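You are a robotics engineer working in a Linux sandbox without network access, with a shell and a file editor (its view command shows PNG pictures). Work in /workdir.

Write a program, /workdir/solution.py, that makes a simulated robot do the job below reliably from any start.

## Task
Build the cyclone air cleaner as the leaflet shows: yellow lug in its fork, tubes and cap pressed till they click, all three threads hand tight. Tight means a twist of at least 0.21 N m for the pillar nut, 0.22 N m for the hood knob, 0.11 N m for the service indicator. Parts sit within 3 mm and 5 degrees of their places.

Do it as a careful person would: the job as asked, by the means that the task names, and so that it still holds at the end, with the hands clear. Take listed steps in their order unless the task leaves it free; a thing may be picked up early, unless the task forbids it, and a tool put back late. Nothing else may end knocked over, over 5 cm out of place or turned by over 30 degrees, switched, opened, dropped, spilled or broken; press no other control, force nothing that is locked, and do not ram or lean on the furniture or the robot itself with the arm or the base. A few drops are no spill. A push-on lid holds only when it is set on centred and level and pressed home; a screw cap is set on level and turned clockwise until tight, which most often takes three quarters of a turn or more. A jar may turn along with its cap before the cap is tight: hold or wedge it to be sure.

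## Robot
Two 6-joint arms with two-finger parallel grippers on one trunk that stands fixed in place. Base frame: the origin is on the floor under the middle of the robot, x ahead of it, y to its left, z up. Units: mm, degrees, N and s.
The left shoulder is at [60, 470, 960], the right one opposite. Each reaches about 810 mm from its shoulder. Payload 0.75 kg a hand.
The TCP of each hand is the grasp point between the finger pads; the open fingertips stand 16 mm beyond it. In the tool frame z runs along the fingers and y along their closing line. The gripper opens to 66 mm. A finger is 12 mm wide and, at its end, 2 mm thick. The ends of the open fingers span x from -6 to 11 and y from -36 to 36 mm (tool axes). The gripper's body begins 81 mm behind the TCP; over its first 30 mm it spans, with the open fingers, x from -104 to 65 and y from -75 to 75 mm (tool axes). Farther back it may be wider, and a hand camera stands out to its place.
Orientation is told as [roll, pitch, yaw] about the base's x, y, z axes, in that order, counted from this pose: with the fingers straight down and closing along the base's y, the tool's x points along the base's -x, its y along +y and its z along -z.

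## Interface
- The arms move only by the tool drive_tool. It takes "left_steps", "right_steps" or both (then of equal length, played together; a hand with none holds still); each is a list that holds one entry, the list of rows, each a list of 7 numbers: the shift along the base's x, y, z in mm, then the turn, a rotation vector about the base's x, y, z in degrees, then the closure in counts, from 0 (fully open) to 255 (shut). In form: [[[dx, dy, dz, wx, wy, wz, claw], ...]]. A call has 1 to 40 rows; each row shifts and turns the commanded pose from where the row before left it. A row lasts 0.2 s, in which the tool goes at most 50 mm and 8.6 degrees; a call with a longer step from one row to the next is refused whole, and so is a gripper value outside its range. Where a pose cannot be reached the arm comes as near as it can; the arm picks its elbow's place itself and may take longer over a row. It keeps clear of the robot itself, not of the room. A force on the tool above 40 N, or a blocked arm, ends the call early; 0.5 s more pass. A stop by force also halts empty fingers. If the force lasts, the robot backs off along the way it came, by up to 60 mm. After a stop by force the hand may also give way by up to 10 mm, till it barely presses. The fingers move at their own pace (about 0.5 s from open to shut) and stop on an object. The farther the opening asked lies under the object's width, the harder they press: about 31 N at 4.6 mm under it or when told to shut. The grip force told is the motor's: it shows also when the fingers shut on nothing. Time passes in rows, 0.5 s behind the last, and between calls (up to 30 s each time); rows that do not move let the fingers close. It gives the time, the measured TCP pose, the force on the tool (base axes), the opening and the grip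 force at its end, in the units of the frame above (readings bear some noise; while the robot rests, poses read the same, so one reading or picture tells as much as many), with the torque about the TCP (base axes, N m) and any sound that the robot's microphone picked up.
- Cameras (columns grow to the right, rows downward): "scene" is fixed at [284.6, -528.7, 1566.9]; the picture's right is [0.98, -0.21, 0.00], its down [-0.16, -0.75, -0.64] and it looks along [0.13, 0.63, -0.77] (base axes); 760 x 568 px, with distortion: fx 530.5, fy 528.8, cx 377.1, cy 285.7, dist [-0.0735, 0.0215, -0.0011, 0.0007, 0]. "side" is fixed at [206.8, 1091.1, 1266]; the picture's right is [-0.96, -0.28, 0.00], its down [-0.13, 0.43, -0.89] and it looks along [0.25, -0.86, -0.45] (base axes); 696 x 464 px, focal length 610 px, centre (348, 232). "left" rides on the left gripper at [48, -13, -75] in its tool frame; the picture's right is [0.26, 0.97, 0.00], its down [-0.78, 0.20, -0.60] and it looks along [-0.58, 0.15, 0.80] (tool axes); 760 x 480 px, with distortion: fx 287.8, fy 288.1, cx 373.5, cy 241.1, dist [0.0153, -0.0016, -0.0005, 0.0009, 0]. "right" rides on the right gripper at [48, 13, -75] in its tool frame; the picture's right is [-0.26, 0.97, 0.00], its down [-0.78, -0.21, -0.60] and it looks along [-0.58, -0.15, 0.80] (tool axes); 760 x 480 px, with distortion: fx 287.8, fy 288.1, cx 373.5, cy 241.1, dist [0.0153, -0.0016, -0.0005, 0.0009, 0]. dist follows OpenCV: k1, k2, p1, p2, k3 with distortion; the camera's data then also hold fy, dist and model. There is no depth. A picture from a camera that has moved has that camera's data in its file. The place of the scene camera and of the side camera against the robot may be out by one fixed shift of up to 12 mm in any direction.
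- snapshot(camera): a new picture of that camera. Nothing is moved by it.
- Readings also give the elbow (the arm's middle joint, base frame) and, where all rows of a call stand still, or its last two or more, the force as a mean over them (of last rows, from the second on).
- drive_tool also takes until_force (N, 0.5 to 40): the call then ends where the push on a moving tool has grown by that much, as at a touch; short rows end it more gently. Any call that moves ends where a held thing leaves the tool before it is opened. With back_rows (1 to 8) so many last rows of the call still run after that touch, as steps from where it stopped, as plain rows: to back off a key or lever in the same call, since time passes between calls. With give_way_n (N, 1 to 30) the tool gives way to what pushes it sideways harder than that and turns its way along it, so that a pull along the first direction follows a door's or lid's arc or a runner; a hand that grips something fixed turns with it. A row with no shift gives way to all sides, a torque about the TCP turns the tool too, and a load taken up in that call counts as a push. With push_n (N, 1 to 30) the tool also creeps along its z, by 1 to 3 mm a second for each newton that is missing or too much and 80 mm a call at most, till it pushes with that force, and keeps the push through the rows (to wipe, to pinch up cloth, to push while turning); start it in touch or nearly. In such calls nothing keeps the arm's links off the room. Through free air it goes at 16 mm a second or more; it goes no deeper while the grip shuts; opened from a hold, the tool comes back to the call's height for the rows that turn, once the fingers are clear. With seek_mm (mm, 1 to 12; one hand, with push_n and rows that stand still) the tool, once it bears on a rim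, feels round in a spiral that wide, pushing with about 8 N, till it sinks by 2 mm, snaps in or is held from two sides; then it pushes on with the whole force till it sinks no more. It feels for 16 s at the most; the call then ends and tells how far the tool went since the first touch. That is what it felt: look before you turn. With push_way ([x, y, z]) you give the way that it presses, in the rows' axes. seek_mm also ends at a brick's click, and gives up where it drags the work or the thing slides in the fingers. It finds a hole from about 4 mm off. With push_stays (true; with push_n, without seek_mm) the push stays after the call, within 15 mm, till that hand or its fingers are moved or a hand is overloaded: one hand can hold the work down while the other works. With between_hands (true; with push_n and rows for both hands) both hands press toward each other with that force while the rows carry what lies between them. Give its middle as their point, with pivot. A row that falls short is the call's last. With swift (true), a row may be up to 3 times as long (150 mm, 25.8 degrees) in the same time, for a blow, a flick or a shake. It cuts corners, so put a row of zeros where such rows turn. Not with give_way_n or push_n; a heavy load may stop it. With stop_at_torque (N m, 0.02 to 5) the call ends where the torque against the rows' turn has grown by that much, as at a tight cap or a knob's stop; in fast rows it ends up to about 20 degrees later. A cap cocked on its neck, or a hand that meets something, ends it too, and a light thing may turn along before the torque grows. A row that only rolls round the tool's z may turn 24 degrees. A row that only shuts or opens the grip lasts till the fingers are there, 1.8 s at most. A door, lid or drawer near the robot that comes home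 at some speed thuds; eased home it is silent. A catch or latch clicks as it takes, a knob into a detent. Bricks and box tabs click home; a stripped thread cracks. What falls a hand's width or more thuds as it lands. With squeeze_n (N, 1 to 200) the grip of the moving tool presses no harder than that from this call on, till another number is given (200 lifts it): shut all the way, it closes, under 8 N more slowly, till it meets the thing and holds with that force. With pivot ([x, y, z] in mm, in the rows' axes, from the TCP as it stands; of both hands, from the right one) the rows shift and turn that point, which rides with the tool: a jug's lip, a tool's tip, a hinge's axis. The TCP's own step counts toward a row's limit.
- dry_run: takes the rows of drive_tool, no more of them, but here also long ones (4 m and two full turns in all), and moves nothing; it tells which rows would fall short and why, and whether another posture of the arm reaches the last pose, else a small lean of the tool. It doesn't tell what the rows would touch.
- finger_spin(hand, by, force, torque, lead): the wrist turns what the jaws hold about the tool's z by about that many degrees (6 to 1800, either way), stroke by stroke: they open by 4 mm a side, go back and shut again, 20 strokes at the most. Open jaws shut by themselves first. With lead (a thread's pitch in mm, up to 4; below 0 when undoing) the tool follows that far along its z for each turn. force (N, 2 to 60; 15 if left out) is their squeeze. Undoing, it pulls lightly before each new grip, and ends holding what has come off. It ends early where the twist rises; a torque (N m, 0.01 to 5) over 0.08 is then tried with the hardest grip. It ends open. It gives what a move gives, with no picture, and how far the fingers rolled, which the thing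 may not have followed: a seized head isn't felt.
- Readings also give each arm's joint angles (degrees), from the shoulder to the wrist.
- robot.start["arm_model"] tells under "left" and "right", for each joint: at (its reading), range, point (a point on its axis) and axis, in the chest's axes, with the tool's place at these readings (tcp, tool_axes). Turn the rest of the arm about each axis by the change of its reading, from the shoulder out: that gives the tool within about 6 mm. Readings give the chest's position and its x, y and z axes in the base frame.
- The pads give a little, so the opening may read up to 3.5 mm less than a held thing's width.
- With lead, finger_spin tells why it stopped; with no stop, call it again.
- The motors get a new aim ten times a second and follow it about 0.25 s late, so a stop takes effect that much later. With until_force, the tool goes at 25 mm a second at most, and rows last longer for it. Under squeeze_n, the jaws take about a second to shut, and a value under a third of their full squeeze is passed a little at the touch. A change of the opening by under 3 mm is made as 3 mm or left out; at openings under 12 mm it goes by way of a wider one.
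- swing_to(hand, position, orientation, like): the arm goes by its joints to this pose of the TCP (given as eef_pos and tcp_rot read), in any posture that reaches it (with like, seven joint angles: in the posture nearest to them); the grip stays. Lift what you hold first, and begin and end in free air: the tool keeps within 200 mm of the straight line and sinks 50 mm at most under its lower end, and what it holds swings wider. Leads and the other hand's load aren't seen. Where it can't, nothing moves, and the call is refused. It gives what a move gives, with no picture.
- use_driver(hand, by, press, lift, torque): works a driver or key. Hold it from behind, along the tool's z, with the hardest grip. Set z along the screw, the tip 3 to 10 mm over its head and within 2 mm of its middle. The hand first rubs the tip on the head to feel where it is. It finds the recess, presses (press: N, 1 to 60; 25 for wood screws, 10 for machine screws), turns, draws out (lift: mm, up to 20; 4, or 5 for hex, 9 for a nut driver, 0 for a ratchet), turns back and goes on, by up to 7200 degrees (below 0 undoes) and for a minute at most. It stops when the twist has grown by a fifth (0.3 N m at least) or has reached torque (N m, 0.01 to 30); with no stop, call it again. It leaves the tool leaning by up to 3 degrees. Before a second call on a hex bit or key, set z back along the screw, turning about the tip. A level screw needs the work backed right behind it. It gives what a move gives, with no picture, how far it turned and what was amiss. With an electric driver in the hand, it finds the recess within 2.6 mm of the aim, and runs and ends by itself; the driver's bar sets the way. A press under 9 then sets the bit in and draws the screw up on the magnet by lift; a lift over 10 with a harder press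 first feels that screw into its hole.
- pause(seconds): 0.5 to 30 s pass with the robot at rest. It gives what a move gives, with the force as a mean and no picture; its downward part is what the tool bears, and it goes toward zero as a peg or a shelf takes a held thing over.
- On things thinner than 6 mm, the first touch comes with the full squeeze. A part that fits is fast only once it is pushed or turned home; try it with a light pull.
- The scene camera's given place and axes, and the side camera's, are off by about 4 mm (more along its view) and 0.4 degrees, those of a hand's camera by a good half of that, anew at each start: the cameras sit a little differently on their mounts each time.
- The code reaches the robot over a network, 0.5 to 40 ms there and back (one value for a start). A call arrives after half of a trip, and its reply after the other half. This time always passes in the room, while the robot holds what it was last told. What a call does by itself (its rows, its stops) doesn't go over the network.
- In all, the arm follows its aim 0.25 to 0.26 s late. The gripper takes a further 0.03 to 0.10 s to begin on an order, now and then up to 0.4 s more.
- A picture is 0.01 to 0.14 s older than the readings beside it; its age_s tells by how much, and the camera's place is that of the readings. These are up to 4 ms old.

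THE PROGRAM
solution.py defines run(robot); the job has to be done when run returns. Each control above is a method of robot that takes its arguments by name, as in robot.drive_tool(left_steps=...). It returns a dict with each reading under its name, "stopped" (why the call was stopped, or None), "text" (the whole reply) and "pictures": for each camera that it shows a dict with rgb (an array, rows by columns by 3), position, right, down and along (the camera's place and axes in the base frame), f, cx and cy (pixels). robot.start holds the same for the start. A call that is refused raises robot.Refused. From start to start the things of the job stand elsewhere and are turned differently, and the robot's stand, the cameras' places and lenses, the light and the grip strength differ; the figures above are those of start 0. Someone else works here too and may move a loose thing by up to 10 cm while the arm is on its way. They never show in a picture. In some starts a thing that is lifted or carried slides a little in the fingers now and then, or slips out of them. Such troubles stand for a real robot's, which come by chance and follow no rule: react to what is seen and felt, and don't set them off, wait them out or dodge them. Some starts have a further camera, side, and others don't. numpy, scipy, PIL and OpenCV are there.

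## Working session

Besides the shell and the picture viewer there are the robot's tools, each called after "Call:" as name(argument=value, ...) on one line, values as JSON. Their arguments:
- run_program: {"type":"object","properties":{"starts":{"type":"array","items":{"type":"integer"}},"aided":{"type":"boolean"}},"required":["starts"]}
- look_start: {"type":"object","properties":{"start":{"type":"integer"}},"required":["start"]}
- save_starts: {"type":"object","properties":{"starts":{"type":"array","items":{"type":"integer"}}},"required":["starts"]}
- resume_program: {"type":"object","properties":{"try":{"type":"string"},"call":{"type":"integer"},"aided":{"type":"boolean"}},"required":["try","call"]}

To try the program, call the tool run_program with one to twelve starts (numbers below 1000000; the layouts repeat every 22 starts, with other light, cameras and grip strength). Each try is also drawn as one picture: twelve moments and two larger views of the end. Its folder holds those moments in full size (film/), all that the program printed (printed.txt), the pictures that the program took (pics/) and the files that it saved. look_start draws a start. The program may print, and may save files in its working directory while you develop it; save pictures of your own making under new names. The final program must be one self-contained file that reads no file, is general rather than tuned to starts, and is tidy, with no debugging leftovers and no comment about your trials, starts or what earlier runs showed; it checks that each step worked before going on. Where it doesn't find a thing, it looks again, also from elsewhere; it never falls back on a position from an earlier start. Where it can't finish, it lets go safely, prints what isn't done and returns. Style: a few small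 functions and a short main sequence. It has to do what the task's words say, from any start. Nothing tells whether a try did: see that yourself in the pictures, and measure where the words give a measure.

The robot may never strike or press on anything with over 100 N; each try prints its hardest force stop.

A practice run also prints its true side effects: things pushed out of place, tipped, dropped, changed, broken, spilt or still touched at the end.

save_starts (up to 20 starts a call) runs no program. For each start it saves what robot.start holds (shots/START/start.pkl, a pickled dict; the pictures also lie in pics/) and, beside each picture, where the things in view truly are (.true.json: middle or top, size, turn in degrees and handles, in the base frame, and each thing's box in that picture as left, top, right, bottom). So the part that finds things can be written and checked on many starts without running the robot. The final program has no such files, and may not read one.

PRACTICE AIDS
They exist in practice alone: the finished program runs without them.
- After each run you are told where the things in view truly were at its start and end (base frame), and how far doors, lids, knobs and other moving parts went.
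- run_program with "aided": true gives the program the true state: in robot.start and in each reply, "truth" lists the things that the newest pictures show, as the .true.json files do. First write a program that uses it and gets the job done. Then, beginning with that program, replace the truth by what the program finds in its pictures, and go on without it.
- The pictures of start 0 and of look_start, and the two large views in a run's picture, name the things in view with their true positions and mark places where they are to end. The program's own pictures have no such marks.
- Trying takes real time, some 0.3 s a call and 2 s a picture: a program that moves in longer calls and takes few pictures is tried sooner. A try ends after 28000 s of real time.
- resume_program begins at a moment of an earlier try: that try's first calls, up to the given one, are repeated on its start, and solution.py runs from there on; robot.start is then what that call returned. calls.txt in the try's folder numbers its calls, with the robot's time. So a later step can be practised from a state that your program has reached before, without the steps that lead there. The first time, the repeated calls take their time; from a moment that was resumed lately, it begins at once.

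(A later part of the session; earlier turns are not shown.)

```bash
cd /workdir/dev; cat src/50_calibrate.py src/55_find.py src/60_bench.py
```

```text
# ---------------------------------------------------------------- self-calibration

def landmarks(view):
    """Sight lines and descriptors of a picture's distinctive spots, and which of them are green like the bench."""
    sift = cv2.SIFT_create(1500, contrastThreshold=0.008, enable_precise_upscale=True)
    grey = cv2.cvtColor(view.rgb, cv2.COLOR_RGB2GRAY)
    spots, codes = sift.detectAndCompute(grey, cv2.erode(view.free, np.ones((35, 35))))
    pixels = cv2.KeyPoint_convert(spots)
    red, green, blue = sample(cv2.blur(view.rgb, (5, 5)), pixels).T
    return view.rays(pixels), np.sqrt(codes / codes.sum(1, keepdims=True)), (green > 1.2 * red) & (green > blue)


def matches(views):
    """Landmarks seen twice: the two views' numbers, the two sight lines, and whether the spot is green."""
    marks, found = [landmarks(view) for view in views], []
    for i, j in itertools.combinations(range(len(views)), 2):
        (a, codes, green), (b, others, _) = marks[i], marks[j]
        unlike = 1 - codes @ others.T
        partner = unlike.argmin(1)
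        best, second = np.partition(unlike, 1, axis=1)[:, :2].T
        normal = np.cross(a @ views[i].pose[:3, :3].T, b[partner] @ views[j].pose[:3, :3].T)
        k = np.flatnonzero((best < 0.64 * second) & (unlike.argmin(0)[partner] == np.arange(len(a)))
                           & (abs(normal @ unit(views[i].eye - views[j].eye)) < 0.2))
        if len(k) >= 15:
            ends = [ray[:, :2] / ray[:, 2:] for ray in (a[k], b[partner[k]])]
            k = k[cv2.findEssentialMat(*ends, np.eye(3), cv2.RANSAC, 0.999, 0.004)[1].ravel() > 0]
        if len(k) >= 12:
            k = k[::len(k) // 100 + 1]
            found.append((np.full(len(k), i), np.full(len(k), j), a[k], b[partner[k]], green[k]))
    return [np.concatenate(column) for column in zip(*found)]


def sight_lines(views, pairs):
    """For each landmark: its slopes by the arms' errors, the pixels by which its sight lines miss, and its height."""
    first, second, *rays, _ = pairs
    poses, moves = np.array([view.pose[:3] for view in views]), np.array([view.sensitivity() for view in views])
    a, b = (np.einsum("nij,nj->ni", poses[k, :, :3], ray) for k, ray in zip((first, second), rays))
    base, normal = poses[second, :, 3] - poses[first, :, 3], np.cross(a, b)
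    across_a, across_b = np.cross(b, base), np.cross(base, a)
    scale = views[0].focal[0] / np.hypot(norm(across_a, axis=1), norm(across_b, axis=1))
    slopes = (np.einsum("ni,nij->nj", np.c_[-normal, np.radians(np.cross(a, across_a))], moves[first])
              + np.einsum("ni,nij->nj", np.c_[normal, np.radians(np.cross(b, across_b))], moves[second]))
    height = poses[first, 2, 3] - a[:, 2] * (across_a * normal).sum(1) / (normal ** 2).sum(1)
    return slopes * scale[:, None], -scale * (normal * base).sum(1), height


def correct(arms, slopes, offsets, weights, soft):
    """One step in the arms' errors and in any further unknowns; returns the step in the latter."""
    spread = np.r_[np.tile([1.5, 0.5, 0.5, 3, 2, 3, 2.5, 2.5, 2.5, 0.3, 0.3, 0.3], 2), np.full(slopes.shape[1] - 24, 10)]
    drift = np.r_[arms[0].error, arms[1].error, 0 * spread[24:]]
    step = solve(slopes, offsets, weights, np.diag(0.3 / spread ** 2), drift, soft)
    for arm, own in zip(arms, step[:24].reshape(2, 12)):
        arm.error = arm.error + own
    return step[24:]


def calibrate(arms, views, pairs):
    """Find the joint offsets and camera mounts with which all sight lines meet; returns the bench's height."""
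    for soft in (12, 6, 3, 1.5, 1, 1):
        slopes, miss, height = sight_lines(views, pairs)
        correct(arms, slopes, miss, 1, soft)
        for view in views:
            view.locate()
    return np.median(height[pairs[-1] & (abs(miss) < 1)])


def sharpen(arms, views, pairs, parts, level):
    """Refine the calibration on the outlines of parts that stand upright on the bench; returns the bench's height."""
    unknowns = np.eye(1 + 3 * len(parts))
    for reach in (5, 3, 2, 1, 1):
        slopes, miss, _ = sight_lines(views, pairs)
        rows = [(np.c_[slopes, np.zeros((len(miss), len(unknowns)))], miss, np.ones(len(miss)))]
        for (k, part), view in itertools.product(enumerate(parts), views):
            part.pose = shift(*part.pose[:2, 3], level) @ turn("z", bearing(part.pose[:, 0]))
            points, normals, offsets, merit, _ = edges(view, part, parts[:k] + parts[k + 1:], reach)
            own = leverage(points, normals, part.middle)[:, [2, 0, 1, 5]] @ unknowns[[0, 3 * k + 1, 3 * k + 2, 3 * k + 3]]
            rows.append((np.c_[-leverage(points, normals, view.eye) @ view.sensitivity(), own], offsets, merit))
        step = correct(arms, *map(np.concatenate, zip(*rows)), max(1, reach / 2))
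        level += step[0]
        for part, (x, y, yaw) in zip(parts, step[1:].reshape(-1, 3)):
            part.pose = moved(part.pose, [x, y, step[0], 0, 0, yaw])
        for view in views:
            view.locate()
    return level


# ---------------------------------------------------------------- finding parts

CELL, LAYERS = 3, np.array([4, 14, 24, 46, 62, 84])
# The ways in which a part may rest: its tilt and the height of its middle over the bench.
RESTING = {"cap": [(0, 7)], "nut": [(97, 8), (0, 58)], "indicator": [(90, 14), (0, 33), (180, 24)],
           "washer": [(0, 3), (0, 24)], "knob": [(0, 11), (0, 28), (90, 18), (180, 11)],
           "tube": [(90, 13.5), (0, 23), (0, 33), (180, 23)]}


def placed(kind, middle, yaw=0, lean=0):
    part = Part(kind, shift(middle) @ turn("z", yaw) @ turn("y", lean))
    part.pose = part.pose @ shift(0, 0, -part.height / 2)
    return part


def best_views(views, part, others, count=5):
    """The views that show the part largest and least hidden."""
    def worth(view):
        points = part.middle + 0.5 * part.size * grid((-1, 0, 1), (-1, 0, 1), (0.2,))
        far = norm(points - view.eye, axis=1)
        clear = cast(others, view.eye, unit(points - view.eye))[0] > far - 5
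        return (view.shows(points) & clear).mean() ** 2 * (view.eye[2] - part.middle[2]) / far.mean() ** 2

    return sorted(views, key=worth, reverse=True)[:count]


def disc(radius):
    return cv2.getStructuringElement(cv2.MORPH_ELLIPSE, (2 * (radius // CELL) + 1,) * 2)


class Chart:
    """The colours that the views agree on, in level layers over a stretch of the bench."""

    def __init__(self, views, level, low, high):
        self.views, self.level, self.low = views, level, np.array(low)
        self.cells = np.moveaxis(np.mgrid[low[0]:high[0]:CELL, low[1]:high[1]:CELL], 0, -1)
        self.layers = []
        for z in level + LAYERS:
            points = np.dstack([self.cells, np.full(self.cells.shape[:2], z)])
            total, count = 0, 1e-3
            for view in views:
                pixels, drop = view.project(points), view.eye[2] - z
                weight = sample(view.free, pixels) * (drop / norm(points - view.eye, axis=-1)) ** 5 * 300 / drop
                weight = weight[..., None].astype(np.float32)
                total, count = total + weight * view.colours(sample(view.smooth, pixels)), count + weight
            self.layers.append(np.moveaxis(total / count, -1, 0).copy())
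        self.bare = cv2.morphologyEx(np.uint8(self.layers[0][GREEN] > 0.5), cv2.MORPH_OPEN, disc(5))
        self.bench = cv2.fillConvexPoly(0 * self.bare, cv2.convexHull(cv2.findNonZero(self.bare)), 1)

    def on_bench(self, points):
        return sample(self.bench, ((points[:, :2] - self.low) / CELL)[:, ::-1]) > 0

    def clutter(self, known):
        """Cells under large things that are no known parts."""
        covered = self.layers[0][GREEN] < 0.25
        for part in known:
            eyes = np.c_[self.cells.reshape(-1, 2), np.full(covered.size, self.level + 300)]
            covered &= cast([part], eyes, -UP)[1].reshape(covered.shape) == GREEN
        return cv2.morphologyEx(np.uint8(covered), cv2.MORPH_OPEN, disc(48))

    def likeness(self, part):
        """For each cell, how much the chart there looks like this part, which stands over the origin."""
        steps = np.arange(-(part.size // CELL) - 4, part.size // CELL + 5) * CELL
        depth, colour = (v.reshape(len(steps), -1) for v in cast([part], grid(steps, steps, [200]), -UP))
        layer = abs(np.minimum(depth, 200)[..., None] + LAYERS - 195).argmin(-1)
        total, count = 0, 0
        for k, c in {*zip(layer.ravel(), colour.ravel())}:
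            inner = (layer == k) & (colour == c)
            if c not in (GREEN, HOLE):
                around = cv2.dilate(np.uint8(inner), np.ones((7, 7))) * (colour == GREEN)
                kernel, share = inner / inner.sum() - 0.6 * around / max(around.sum(), 1), np.sqrt(inner.sum())
                total, count = total + share * cv2.filter2D(self.layers[k][c], -1, kernel), count + share
        return total / count

    def guesses(self, kind, lean, height, known, count):
        """The likeliest places and turns of a part that rests in one way."""
        yaws = np.arange(0, 360, 15) if lean % 180 or kind in ("rack", "canister", "head") else np.zeros(1)
        maps = np.array([self.likeness(placed(kind, (0, 0, height), yaw, lean)) for yaw in yaws])
        middles = np.dstack([self.cells, np.full(maps.shape[1:], self.level + height)])
        maps *= cv2.dilate(self.bench, disc(6)) * (1 - self.clutter(known) if kind in RESTING else 1)
        for part in known:
            near = norm(middles - part.middle, axis=-1) < part.size
            maps[:, near] *= part.distance(middles[near] + 2 * UP) > -4
        for _ in range(count):
            k, *cell = np.unravel_index(maps.argmax(), maps.shape)
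            guess = placed(kind, middles[*cell], yaws[k], lean)
            if maps[k, *cell] < 0.08:
                return
            guess.like = maps[k, *cell]  # DEV
            yield guess
            maps[np.multiply.outer(abs(wrap(yaws - yaws[k])) < 50, norm(middles - guess.middle, axis=-1) < 14)] = 0

    def find(self, kind, known, count=1):
        """The parts of a kind that fit the pictures best and do not overlap known parts."""
        ways = RESTING.get(kind, [(0, Part(kind, None).height / 2)])
        guesses = [guess for lean, height in ways
                   for guess in self.guesses(kind, lean, height, known, 4 + 4 * count * (lean % 180 > 0))]
        for rack in (part for part in known if part.kind == "rack" and kind in ("tube", "indicator", "nut")):
            guesses += [Part(kind, rack.pose @ shift(x, y, 10)) for x, y in rack.solids[1:9, :2]]
        loose = 25 if kind in RESTING else 1
        spread = (20, 20, 6, loose, loose, 30)
        tried = [fit(guess, best_views(self.views, guess, known), known, spread) for guess in guesses]
        for spare, improve in ((3, True), (0, False)):
            found = []
            for part in sorted(tried, key=lambda part: -part.quality):
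                if len(found) < count + spare and part.quality > 0.12 and stands_free(part, known + found, self.level):
                    found.append(part)
            self.rest = [p for p in tried if p not in found and stands_free(p, known + found, self.level)]  # DEV
            if improve:
                tried = [refit(part, best_views(self.views, part, known), known, spread) for part in found]
        return found


def stands_free(part, others, level):
    """Whether a part can be where it was fitted: on or near the bench, and not inside anything."""
    points = part.outline(part.middle + 500)[0]
    core = np.vstack([points, (points + part.middle) / 2]) if part.kind in ("tube", "knob") else points
    inside = any(norm(part.middle - other.middle) < 10 or (other.distance(core) < -2.5).mean() > 0.08 for other in others)
    return -5 < points[:, 2].min() - level < 34 and not inside


def refit(part, views, others, spread):
    """Fit a part afresh from nearby poses and from those in which it looks much the same, and keep the best."""
    changes = [np.eye(4)]
    if part.kind in ("tube", "knob"):
        changes += [shift(0, 0, part.height + along) @ turn("y", 180) for along in (-3, 3)]
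    if part.kind in ("canister", "rack"):
        changes.append(turn("z", 180))
    poses = [part.pose @ change for change in changes]
    if part.kind in RESTING and tilt(part.pose) > 45:
        poses += [moved(part.pose, [0, 0, 0, 0, 0, yaw]) for yaw in (-9, 9)]
    fits = [fit(Part(part.kind, pose), views, others, spread, reaches=(6, 3, 2, 1)) for pose in poses]
    return max(fits, key=lambda fitted: fitted.quality + 0.02 * fitted.pose[2, 2])


def lug_votes(head, views, others):
    """For each sixth of a turn, how much the views speak for the head's lug being there."""
    spots = apply(head.pose @ turn("z", np.arange(0, 360, 60)), grid((-3, 3), (-74, -78), (17.5,))).reshape(-1, 3)
    votes = np.zeros(len(spots))
    for view in views:
        clear = cast([head, *others], view.eye, unit(spots - view.eye))[0] > norm(spots - view.eye, axis=1) - 2
        yellow = view.colours(sample(view.smooth, view.project(spots)))[:, YELLOW]
        votes = votes + (view.shows(spots) & clear) * (yellow - 0.2)
    return votes.reshape(6, -1).mean(1)


# ---------------------------------------------------------------- the bench: what is where, and how to get around it

CORNERS = (210, -560), (900, 880)
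# Survey poses: a point, and the tool's lean, roll and sway there.
SURVEY = {
    "left": [(320, 680, 950, 15, -135, -15), (430, 180, 1090, 15, -135, 25), (300, 540, 1070, 0, -95, 15),
             (470, 470, 1050, -20, -70, 5), (230, 600, 1130, -10, -10, -25), (270, 210, 1070, -10, 25, 10),
             (470, 410, 1020, 30, 90, -25), (560, 280, 1040, 10, 100, -20), (250, 310, 1070, 25, 125, -5),
             (530, 590, 1110, 30, 140, 15)],
    "right": [(460, -410, 1110, -10, 135, 20), (520, -120, 980, 25, 140, -10), (360, -400, 1000, 15, 110, -10),
              (460, -370, 960, 20, 50, 20), (450, -330, 1110, -5, 40, -20), (240, -360, 1130, 0, -10, 5),
              (440, -160, 1070, 10, -65, 25), (270, -210, 1080, 30, -55, -10), (450, -370, 1020, 25, -135, 25),
              (430, -10, 940, 30, -135, -5)]}


def hand_points(gap):
    """Points on the fingers, and points on the gripper's body and wrist, in the tool frame."""
    fingers = []
    for z in (16, 10, 3, -6, -18, -32, -48, -64):
        low, high, inner, outer = (np.interp(-z, -FINGER[:, 0], column) for column in FINGER[:, 1:].T)
        across = np.array([inner, outer]) + gap / 2
        fingers.append(grid(np.linspace(low, high, 3), np.r_[across, -across], [z]))
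    body = [grid(np.linspace(-104, 65, 8), np.linspace(-75, 75, 7), [-81]),
            grid(np.linspace(-112, 65, 5), (-75, 0, 75), (-115, -150)), grid((-35, 35), (-35, 35), (-190, -230))]
    return np.vstack(fingers), np.vstack(body)


def strain(arm, poses):
    """Joint angles for tool poses, and how awkward each posture is: infinitely so where it is out of reach."""
    q, possible = inverse(arm.side, poses)
    cost = (2 * ramp(q[..., 2], 60, 25) ** 2 + (q[..., 3] / 80) ** 2 + 0.3 * (q[..., 5] / 120) ** 2
            + ramp(q[..., 4], 40, 14) + ramp(q[..., 4], 100, 116))
    return q, np.where(possible, cost, np.inf)


class Bench:
    """Both arms and all that they have seen."""

    def __init__(self, robot):
        self.arms = self.left, self.right = Arm(robot, "left"), Arm(robot, "right")
        self.parts, self.fitted, self.reserved = [], [], []

    def tour(self):
        views = []
        for arm, other in (self.arms, self.arms[::-1]):
            other.swing(other.home)
            for *point, lean, roll, sway in SURVEY[arm.name]:
                arm.swing(inverse(arm.side, outward(arm.side, point, lean, roll, sway))[0])
                views.append(arm.look())
        return views

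    def survey(self):
        views = self.tour()
        pairs, corners = matches(views), CORNERS
        self.level = calibrate(self.arms, views, pairs)
        self.chart = Chart(views, self.level, *corners)
        for kind in SHAPES:
            if kind == "cap":
                self.level = sharpen(self.arms, views, pairs, self.parts, self.level)
                self.chart = Chart(views, self.level, *corners)
            self.parts += self.chart.find(kind, self.parts, 6 if kind == "tube" else 1)
        behind = np.maximum.accumulate(cv2.erode(self.chart.bench, disc(12)), 0)
        depth = CELL * cv2.distanceTransform(self.chart.clutter(self.parts) * behind, cv2.DIST_L2, 3)
        self.skyline = np.where(depth > 0, np.minimum(6 + 2.2 * depth, 290), 0)
        self.find_lug(views)

    def find_lug(self, views):
        """The head looks much the same every sixth of a turn: take the turn that has yellow where the lug should be."""
        head = self.part("head")
        votes = lug_votes(head, views, self.others(head))
        note('lug', votes)  # DEV
        if np.diff(np.sort(votes))[-1] < 0.8:
            votes += lug_votes(head, self.look_at(head, 4, 230), self.others(head))
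        head.pose = head.pose @ turn("z", 60 * votes.argmax())

    def part(self, kind):
        return next((part for part in self.parts if part.kind == kind), None)

    def others(self, *parts):
        return [part for part in self.parts if part not in parts]

    def loose(self):
        return [part for part in self.others(*self.fitted) if part.kind in HOLDS]

    def follow(self, part, views, quality):
        """Where a part of the assembly is seen well enough, move the whole assembly to where that part is seen."""
        spread = (20, 20, 0.3, 0.01, 0.01, 10 if part.kind in ("canister", "head") else 0.01)
        seen = fit(part, views, self.others(part), spread)
        note('  follow', part.kind, 'q %.2f' % seen.quality, between(part.pose, seen.pose)[[0, 1, 5]])  # DEV
        if seen.quality > quality:
            change = moved(part.pose, between(part.pose, seen.pose) * [1, 1, 0, 0, 0, 1]) @ inv(part.pose)
            for member in (self.part("canister"), *self.fitted):
                member.pose = change @ member.pose
        return seen.quality > quality

    def room(self, points, *ignored, limit=50):
        """How far points are from the parts, the clutter and the robot's stand, up to a limit."""
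        flat = points.reshape(-1, 3)
        skyline = sample(self.skyline, ((flat[:, :2] - self.chart.low) / CELL)[:, ::-1])
        room = np.where(skyline > 0, (flat[:, 2] - self.level - skyline) / 2, limit).clip(max=limit)
        room = np.minimum(room, np.maximum(flat[:, 0] - 205, flat[:, 2] - 840))
        for part in self.others(*ignored):
            near = np.flatnonzero(((flat - part.middle) ** 2).sum(1) < (part.size + limit) ** 2)
            room[near] = np.minimum(room[near], part.distance(flat[near]))
        return room.reshape(points.shape[:-1])

    def hand_room(self, poses, gap, *ignored):
        """The room that the hand has in each pose, its body being counted as 8 mm larger."""
        fingers, body = (apply(poses, points) for points in hand_points(gap))
        return np.minimum.reduce([self.room(fingers, *ignored).min(-1), 8 * (fingers[..., 2].min(-1) - self.level),
                                  self.room(body, *ignored).min(-1) - 8, body[..., 2].min(-1) - self.level - 4])

    def travel(self, arm, pose):
        """Swing to a pose, by way of higher ones where something is in the way; the other arm goes home first."""
        other = self.right if arm is self.left else self.left
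        if abs(other.q - other.home).max() > 10 and not np.allclose(pose, forward(arm.side, arm.home)):
            self.travel(other, forward(other.side, other.home))
        ends, routes = (arm.q, inverse(arm.side, pose)[0]), []
        for rises in sorted(itertools.product((0, 50, 110, 180, 260), repeat=2), key=sum):
            stops = [ends[0], *(arm.raised(q, rise) for q, rise in zip(ends, rises) if rise), ends[1]]
            poses = forward(arm.side, np.vstack([np.linspace(a, b, int(abs(a - b).max() / 4) + 6)
                                                 for a, b in itertools.pairwise(stops)]))
            room = self.hand_room(poses, arm.gap, arm.held)
            if arm.held:
                load = apply(poses @ arm.grasp, Part(arm.held.kind, np.eye(4)).outline(np.full(3, 500))[0][::3])
                room = np.minimum.reduce([room, self.room(load, arm.held).min(-1), load[..., 2].min(-1) - self.level])
            away = norm(poses[:, None, :3, 3] - poses[[0, -1], :3, 3], axis=-1)
            wanted = np.minimum(room[[0, -1]] - 4 + 0.15 * away, 28).min(1)
            routes.append(((room - wanted).min(), stops))
            if routes[-1][0] > 0:
                break
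        spare, stops = max(routes, key=lambda route: route[0])
        if spare < -18:
            raise Trouble("there is no free way for the arm")
        for q in stops[1:]:
            arm.swing(q)

    def viewpoints(self, arm, part, distance):
        """Tool poses that show a part above the fingers from this far, their costs and their sight lines."""
        turns = grid((-20, 0, 20, 40, 55), range(-150, 151, 30), (-25, 0, 25))
        focus = apply(arm.mount, distance * unit(np.array([0, -0.38, 1])))[0]
        poses = outward(arm.side, part.middle, *turns.T) @ shift(-focus)
        q, cost = strain(arm, poses)
        q, poses, cost = q[cost < 9], poses[cost < 9], cost[cost < 9]
        eyes = (poses @ arm.mount)[:, :3, 3]
        sight = unit(part.middle - eyes)
        top = part.middle + UP * abs(part.pose[2, 2]) * part.height / 2
        hidden = cast(self.others(part), eyes, unit(top - eyes))[0] < norm(top - eyes, axis=1) - 5
        cost += 4 * hidden + 3 * (1 + sight[:, 2]) + abs(q - arm.q).max(1) / 200
        return poses, np.where(self.hand_room(poses, arm.gap) > 18, cost, np.inf), sight

    def look_at(self, part, count, distance, arm=None):
        """Pictures of a part from several sides, by default with the nearer arm."""
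        arm = arm or min(self.arms, key=lambda arm: norm(part.middle - shoulder(arm.side)))
        options = [self.viewpoints(arm, part, distance + more) for more in (0, 60, 140)]
        poses, cost, sight = map(np.concatenate, zip(*[(p, c + 1.5 * k, s) for k, (p, c, s) in enumerate(options)]))
        if not np.isfinite(cost).any():
            raise Trouble(f"the {part.kind} is out of the cameras' reach")
        views = []
        for _ in range(count):
            best = cost.argmin()
            self.travel(arm, poses[best])
            views.append(arm.look())
            cost = cost + 5 * ramp(norm(sight - sight[best], axis=1), 0.8, 0)
        return views

    def search(self, part):
        """Find a part that is not where it was thought to be: nearby, or else anywhere on the bench."""
        place, reach = part.middle[:2], 125 + part.size
        views = self.look_at(placed("washer", (*place, self.level + 15)), 4, 300)
        found = Chart(views, self.level, place - reach, place + reach).find(part.kind, self.others(part))
        note('SEARCH', [tell(p) for p in found], true(part.kind, part.middle))  # DEV
        if not found or found[0].quality < 0.3:
            for arm in self.arms:
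                self.travel(arm, forward(arm.side, arm.home))
            found = Chart(views + self.tour(), self.level, *CORNERS).find(part.kind, self.others(part))
        if not found:
            raise Trouble(f"the {part.kind} is nowhere to be seen")
        part.pose = found[0].pose
```

```bash
cd /workdir/dev; cat src/70_plan.py src/75_handle.py src/77_fetch.py
```

```text
# ---------------------------------------------------------------- choosing grips and places

SPINS = turn("z", np.arange(0, 360, 10))
LEANS = (0, 10, 20, 30, 38, 45, 52, 60, 75, 90, 105, 120, 135)


@dataclass
class Hold:
    """How a kind of part is gripped: the pads' height for a grip along and across its axis, and its width there."""
    along: float
    across: float
    width: float
    weight: float = 0
    squeeze: float = 200


HOLDS = {"cap": Hold(7.5, 8, 48.6), "indicator": Hold(30, 28, 26), "safety element": Hold(46, 38, 52, 0.04),
         "main element": Hold(74, 77, 34, 0.15), "washer": Hold(0, 0, 30, squeeze=10), "nut": Hold(18, 12, 30, 0.1),
         "head": Hold(72, 72, 26, 0.15), "tube": Hold(34, 32, 27), "hood": Hold(27, 28, 36, 0.08), "knob": Hold(11, 11, 36)}


@dataclass(order=True)
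class Move:
    """A way to carry a part: the arm, the tool's pose in the part's frame, and the part's pose at the end."""
    cost: float = np.inf
    arm: Arm = field(default=None, compare=False)
    grip: np.ndarray = field(default=None, compare=False)
    goal: np.ndarray = field(default=None, compare=False)


def pinch(kind, lean):
    """The tool's pose in a part's frame that pinches it across its axis, leaning off the axis by an angle."""
    tips = 0.5 + 5 * (abs(np.sin(np.radians(lean))) + abs(np.cos(np.radians(lean))))
    height = HOLDS[kind].along if abs(lean) < 25 else HOLDS[kind].across
    return shift(0, 0, max(height, tips)) @ turn("y", lean) @ DOWN @ shift(-PAD)


def grips(part, most):
    """The grips that lean off the part's axis by so much at most; from 90 degrees on, also those from end to end."""
    found = [pinch(part.kind, lean) for lean in sorted({*LEANS, *np.negative(LEANS)}, key=abs) if abs(lean) <= most]
    if most >= 90 and part.kind in ("tube", "indicator", "knob"):
        found += [shift(0, 0, part.height / 2) @ turn("x", side) @ shift(-PAD) for side in (-90, 90)]
    return found


def grip_width(part, grip):
    return part.height if abs(grip[2, 1]) > 0.7 else HOLDS[part.kind].width


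def opening(part, grip):
    return min(66, grip_width(part, grip) + 11)


def pose_cost(bench, arm, poses, gap, part, base=0):
    """How awkward or cramped tool poses are; only the easiest are checked for room."""
    cost = strain(arm, poses)[1] + (tilt(poses @ DOWN) / 60) ** 2 + (poses[:, 2, 1] / 0.2) ** 2 + base
    short = np.argsort(cost)[:min(120, (cost < 40).sum())]
    total = np.full(len(poses), np.inf)
    if len(short):
        room = bench.hand_room(poses[short], gap, part)
        total[short] = np.where(room > 0, cost[short] + 6 * np.exp(-np.abs(room) / 3), np.inf)
    return total


def best_move(bench, arm, part, options, goals, goal_cost=0, above=10, keyed=False):
    """The cheapest way to carry a part to one of the goals, in any turn about its axis unless it is keyed."""
    best = Move()
    for grip in options:
        taking = pose_cost(bench, arm, part.pose @ SPINS @ grip, opening(part, grip), part, 3 * abs(grip[2, 1]))
        if taking.min() + np.min(goal_cost) < best.cost:
            arriving = strain(arm, shift(above * UP) @ goals @ grip)[1] / 2
            putting = pose_cost(bench, arm, goals @ grip, opening(part, grip), part, goal_cost + arriving)
            i, j = [(taking + putting).argmin()] * 2 if keyed else (taking.argmin(), putting.argmin())
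            best = min(best, Move(taking[i] + putting[j], arm, SPINS[i] @ grip, goals[j] @ inv(SPINS[i])))
    return best


def free_spots(bench, part, radius):
    """Places on the bench or the rack where a part can be set down within the left arm's reach, and their costs."""
    inner = cv2.erode(bench.chart.bench, disc(int(25 + radius / 2)), borderValue=0)[::6, ::6] > 0
    spots = np.c_[bench.chart.cells[::6, ::6][inner], np.full(inner.sum(), bench.level)]
    flat = [(0, 54, 18)] if part.kind == "hood" else [(0, 84, 18), (0, 32, 18)]
    spots = np.vstack([spots, apply(bench.part("rack").pose, flat)])
    column, on_rack = spots[:, None] + np.outer((2, 15, 40), UP), spots[:, 2] > bench.level + 9
    room = np.where(on_rack, bench.room(column, part, bench.part("rack"), limit=150).min(1),
                    bench.room(column, part, limit=150).min(1)) - radius
    room = np.min([room, *(ghost.distance(spots + 2 * UP) - radius - 10 for ghost in bench.reserved)], 0)
    far = norm((spots - shoulder(bench.left.side))[:, :2], axis=1)
    cost = (on_rack + 2 * ramp(room, 45, 8) + 3 * ramp(far, 500, 590) + 3 * (far > 590)
            + norm(spots - bench.part("canister").middle, axis=1) / 400)
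    keep = (room > 8) & (far < 700)
    return spots[keep], cost[keep]


def resting_places(bench, part):
    """Poses in which a part can wait, and how much trouble it would be to go on from each."""
    spots, cost = free_spots(bench, part, part.radius)
    goals = [(shift(spots)[:, None] @ SPINS[::2]).reshape(-1, 4, 4)]
    costs = [np.repeat(cost, len(SPINS[::2])) + 99 * (part.kind == "indicator")]
    if part.kind in ("tube", "nut", "indicator", "knob"):
        lean, height = next(way for way in RESTING[part.kind] if way[0] % 180)
        spots, cost = free_spots(bench, part, part.size)
        lying = (shift(spots)[:, None] @ SPINS[::2] @ placed(part.kind, (0, 0, height), 0, lean).pose).reshape(-1, 4, 4)
        onward = np.min([strain(arm, lying @ pinch(part.kind, lean))[1] + 4 * (arm is bench.right)
                         for arm in bench.arms for lean in (-52, 45)], 0)
        goals.append(lying)
        costs.append(np.repeat(cost, len(SPINS[::2])) + onward + (2 if part.kind in ("tube", "indicator") else 6))
    return np.concatenate(goals), np.concatenate(costs)


def fitting_move(bench, part, step):
    """The best way for the left arm to carry a part to its seat; on a thread, the wrist needs room to turn."""
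    goals, options = step.seat(bench) @ SPINS, grips(part, step.lean)
    wound = 0 if step.lean else 9 * ramp(inverse(bench.left.side, goals @ options[0])[0][:, 5], 80, 30)
    return best_move(bench, bench.left, part, options, goals, wound, step.above, keyed=part.kind == "head")


def parking_move(bench, part):
    """The best way to carry a part to where it is easier to take."""
    goals, costs = resting_places(bench, part)
    return min(best_move(bench, arm, part, grips(part, tilt(part.pose) + 62), goals, costs) for arm in bench.arms)


# ---------------------------------------------------------------- taking and putting down

def close_on(arm, part, grip):
    """Put the open fingers around a part and shut them; tells whether it is between them."""
    pose = part.pose @ grip
    arm.grip(opening(part, grip))
    arm.settle(pose @ shift(0, 0, -26), 2.5)
    if part.kind == "washer":
        arm.settle(shift(3 * UP) @ pose, 1.3, step=10)
        arm.glide(shift(-UP) @ pose)
    else:
        arm.settle(pose, 1.3, step=10)
    arm.grip(0, squeeze_n=HOLDS[part.kind].squeeze)
    off = between(inv(grip), inv(arm.pose) @ part.pose)
    note('  gap', arm.gap, 'grasp off', off)  # DEV
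    if not -6 < arm.gap - grip_width(part, grip) < 3:
        draw_back(arm, opening(part, grip))
        return False
    arm.held, arm.grasp, arm.load = part, moved(inv(grip), off * [1, 0, 1, 0, 1, 0]), HOLDS[part.kind].weight
    return True


def draw_back(arm, gap):
    arm.grip(gap)
    arm.held, arm.load = None, 0
    arm.glide(arm.backed_off(arm.pose, 50), 15)
    arm.grip(66)


def let_go(arm):
    arm.held.pose = arm.pose @ arm.grasp
    draw_back(arm, opening(arm.held, inv(arm.grasp)))


def take(bench, part, move):
    """Have a last look at a part from just over it, and grip it; where that fails, find it anew."""
    arm = move.arm
    bench.travel(arm, arm.backed_off(part.pose @ move.grip, 35 + part.radius))
    seen = fit(part, [arm.look()], bench.others(part), (20, 20, 1, 2, 2, 30))
    note('  hover q %.2f' % seen.quality, seen.middle - part.middle, true(part.kind, part.middle))  # DEV
    if seen.quality > 0.25:
        part.pose = seen.pose
        if close_on(arm, part, move.grip):
            return True
    bench.search(part)
    return False


def check_hand(bench, arm, view):
    """See how the part really sits in the fingers: as it was taken, or slid."""
    part = arm.held
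    part.pose = view.tool @ arm.grasp
    firm, slid = (fit(part, [view], bench.others(part), spread, view.tool[:3, :3], reaches) for spread, reaches in (
        ((0.7, 0.2, 0.3, 0.2, 0.5, 0.2), (3, 2, 1, 1)), ((4, 0.3, 3, 0.3, 8, 0.3), (8, 5, 3, 2, 1, 1))))
    seen = slid if slid.quality > firm.quality + 0.04 else firm
    note('in hand q %.2f %.2f' % (firm.quality, slid.quality), *[between(arm.grasp, inv(view.tool) @ s.pose) for s in (firm, slid)], tell(seen), true(part.kind, seen.middle))  # DEV
    part.pose, arm.grasp = seen.pose, inv(view.tool) @ seen.pose


def bring(bench, arm, pose):
    """Lift the held part, carry it to a little over a pose, and look."""
    arm.glide(forward(arm.side, arm.raised(arm.q, 50)), 15)
    bench.travel(arm, forward(arm.side, arm.raised(inverse(arm.side, pose @ inv(arm.grasp))[0], 25)))
    view = arm.look()
    check_hand(bench, arm, view)
    return view


def set_down(bench, arm, goal):
    bring(bench, arm, shift(10 * UP) @ goal)
    arm.settle(shift(8 * UP) @ goal @ inv(arm.grasp), 2)
    arm.glide(shift(-UP) @ goal @ inv(arm.grasp), 4)
    note('  down', between(goal, arm.pose @ arm.grasp), arm.force)  # DEV
    let_go(arm)


def park(bench, part, move):
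    """Set a part down where it is easier to take."""
    note('PARK', tell(part), move.arm.name, 'cost %.1f lean %.0f' % (move.cost, tilt(move.grip @ DOWN)), move.goal[:3, 3], 'tilt %.0f' % tilt(move.goal))  # DEV
    if take(bench, part, move):
        try:
            set_down(bench, move.arm, move.goal)
        except Trouble as trouble:
            print(f"Trying again: {trouble}.")
            if move.arm.held:
                put_aside(bench, move.arm)
            bench.search(part)


def put_aside(bench, arm):
    """Lift the held part clear and set it down on a free spot."""
    part, grip = arm.held, inv(arm.grasp)
    with suppress(Trouble):
        arm.glide(forward(arm.side, arm.raised(arm.q, max(bench.level + 215 - (arm.pose @ arm.grasp)[2, 3], 0))), 8)
        goals, costs = resting_places(bench, part)
        goals = (goals[:, None] @ SPINS[::3]).reshape(-1, 4, 4)
        costs = pose_cost(bench, arm, goals @ grip, opening(part, grip), part, np.repeat(costs, len(SPINS[::3])))
        set_down(bench, arm, goals[costs.argmin()])


def make_way(bench, part):
    """Move what lies on a part, or else the part to a handier place, or else a neighbour that is in the hand's way."""
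    near = sorted(bench.loose(), key=lambda other: (not lies_on(other, part), norm(other.middle - part.middle)))
    for other in near[:4]:
        move = parking_move(bench, other)
        if move.arm:
            return park(bench, other, move)
    bench.search(part)


def lies_on(upper, lower):
    points = upper.outline(upper.middle + 500)[0]
    return upper is not lower and upper.middle[2] > lower.middle[2] + 4 and np.isfinite(cast([lower], points, -UP)[0]).mean() > 0.15


def fetch(bench, step):
    """Get a part for this step into the left hand, gripped so that it can be fitted; returns it and its goal."""
    for patience in (9, 10, 12, 14, 18, 24, 30, 40, 50, 60):
        parts = [part for part in bench.loose() if part.kind == step.kind] or [bench.rediscover(step.kind)]
        parts.sort(key=lambda part: norm(part.middle - shoulder(bench.left.side)))
        moves = [Move() if any(lies_on(other, part) for other in bench.loose()) else fitting_move(bench, part, step)
                 for part in parts[:3]]
        move = min(moves)
        part = parts[moves.index(move)]
        note('FETCH', tell(part), 'cost %.1f' % move.cost, 'lean %.0f' % tilt(move.grip @ DOWN) if move.arm else '')  # DEV
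        if move.cost > patience:
            make_way(bench, parts[0])
        elif take(bench, part, move):
            return part, move.goal
    raise Trouble(f"the {step.kind} can't be picked up")


# ---------------------------------------------------------------- drawing the canister within reach

def overreach(poses):
    """By how much the canister's stud or port is too far off for the left hand to work on from straight above."""
    spots = apply(poses, [(0, 0, 0), (-112.5, 0, 0), (110.5, 0, 0)]) - shoulder(-1)
    return (norm(spots[..., :2], axis=-1) - [500, 560, 580]).max(-1)


def best_pull(bench):
    """The cheapest way to slide the canister by its rim: the grip, the poses it passes, and the parts in the way."""
    canister, best = bench.part("canister"), (np.inf,)
    plate = grid(np.linspace(-145, 145, 24), np.linspace(-80, 80, 14), [8])
    for heading in range(60, 240, 10):
        way = turn("z", heading)[:3, 0]
        path = shift(np.outer(range(0, 260, 10), way)) @ canister.pose
        if overreach(path).min() > 0:
            continue
        path = path[:(overreach(path) <= 0).argmax() + 1]
        swept = apply(path[1:], plate).reshape(-1, 3)
        blocking = [part for part in bench.loose() if part.distance(swept).min() < 4]
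        cost = len(path) / 6 + sum(part.size / 25 for part in blocking)
        cost += (bench.room(swept, canister, *bench.loose()) < 0).sum() + 20 * (not bench.chart.on_bench(swept).all())
        for spin, sway in itertools.product((-90, 90), (0, 10, 20)):
            grip = (shift(canister.pose[:3, 3] + 68 * way + 72 * UP) @ turn("z", heading) @ turn("y", sway)
                    @ turn("z", spin) @ DOWN @ shift(-PAD))
            ends = path[[0, -1]] @ inv(canister.pose) @ grip
            total = cost + sway / 5 + strain(bench.left, ends)[1].sum()
            if total < best[0]:
                best = total, ends, path, blocking
    if len(best) == 1:
        raise Trouble("the canister is out of reach")
    note('PULL cost %.1f' % best[0], best[2][-1, :2, 3] - canister.pose[:2, 3], 'sway %.0f' % tilt(best[1][0] @ DOWN), [p.kind for p in best[3]])  # DEV
    return best[1:]


def pull(bench, start, end):
    """Pinch the canister's rim, slide it, and look where it has got to."""
    arm, canister = bench.left, bench.part("canister")
    bench.travel(arm, arm.backed_off(start, 55))
    bench.follow(canister, [arm.look()], 0.3)
    arm.grip(26)
    arm.settle(start @ shift(0, 0, -25), 2)
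    arm.settle(start, 2, 10)
    arm.grip(0)
    arm.glide(end, 5)
    canister.pose = shift((arm.pose - start)[:3, 3] * [1, 1, 0]) @ canister.pose
    arm.swing(arm.q)
    draw_back(arm, 26)
    if not bench.follow(canister, bench.look_at(canister, 2, 260, arm), 0.35):
        bench.search(canister)


def pull_closer(bench):
    """Clear the way, and slide the canister to where the left hand can work on it."""
    canister = bench.part("canister")
    for _ in range(16):
        if overreach(canister.pose) < 15:
            break
        ends, path, blocking = best_pull(bench)
        bench.reserved = [Part("canister", pose) for pose in path[::-3]]
        if blocking:
            make_way(bench, blocking[0])
        else:
            pull(bench, *ends)
    bench.reserved = []
```

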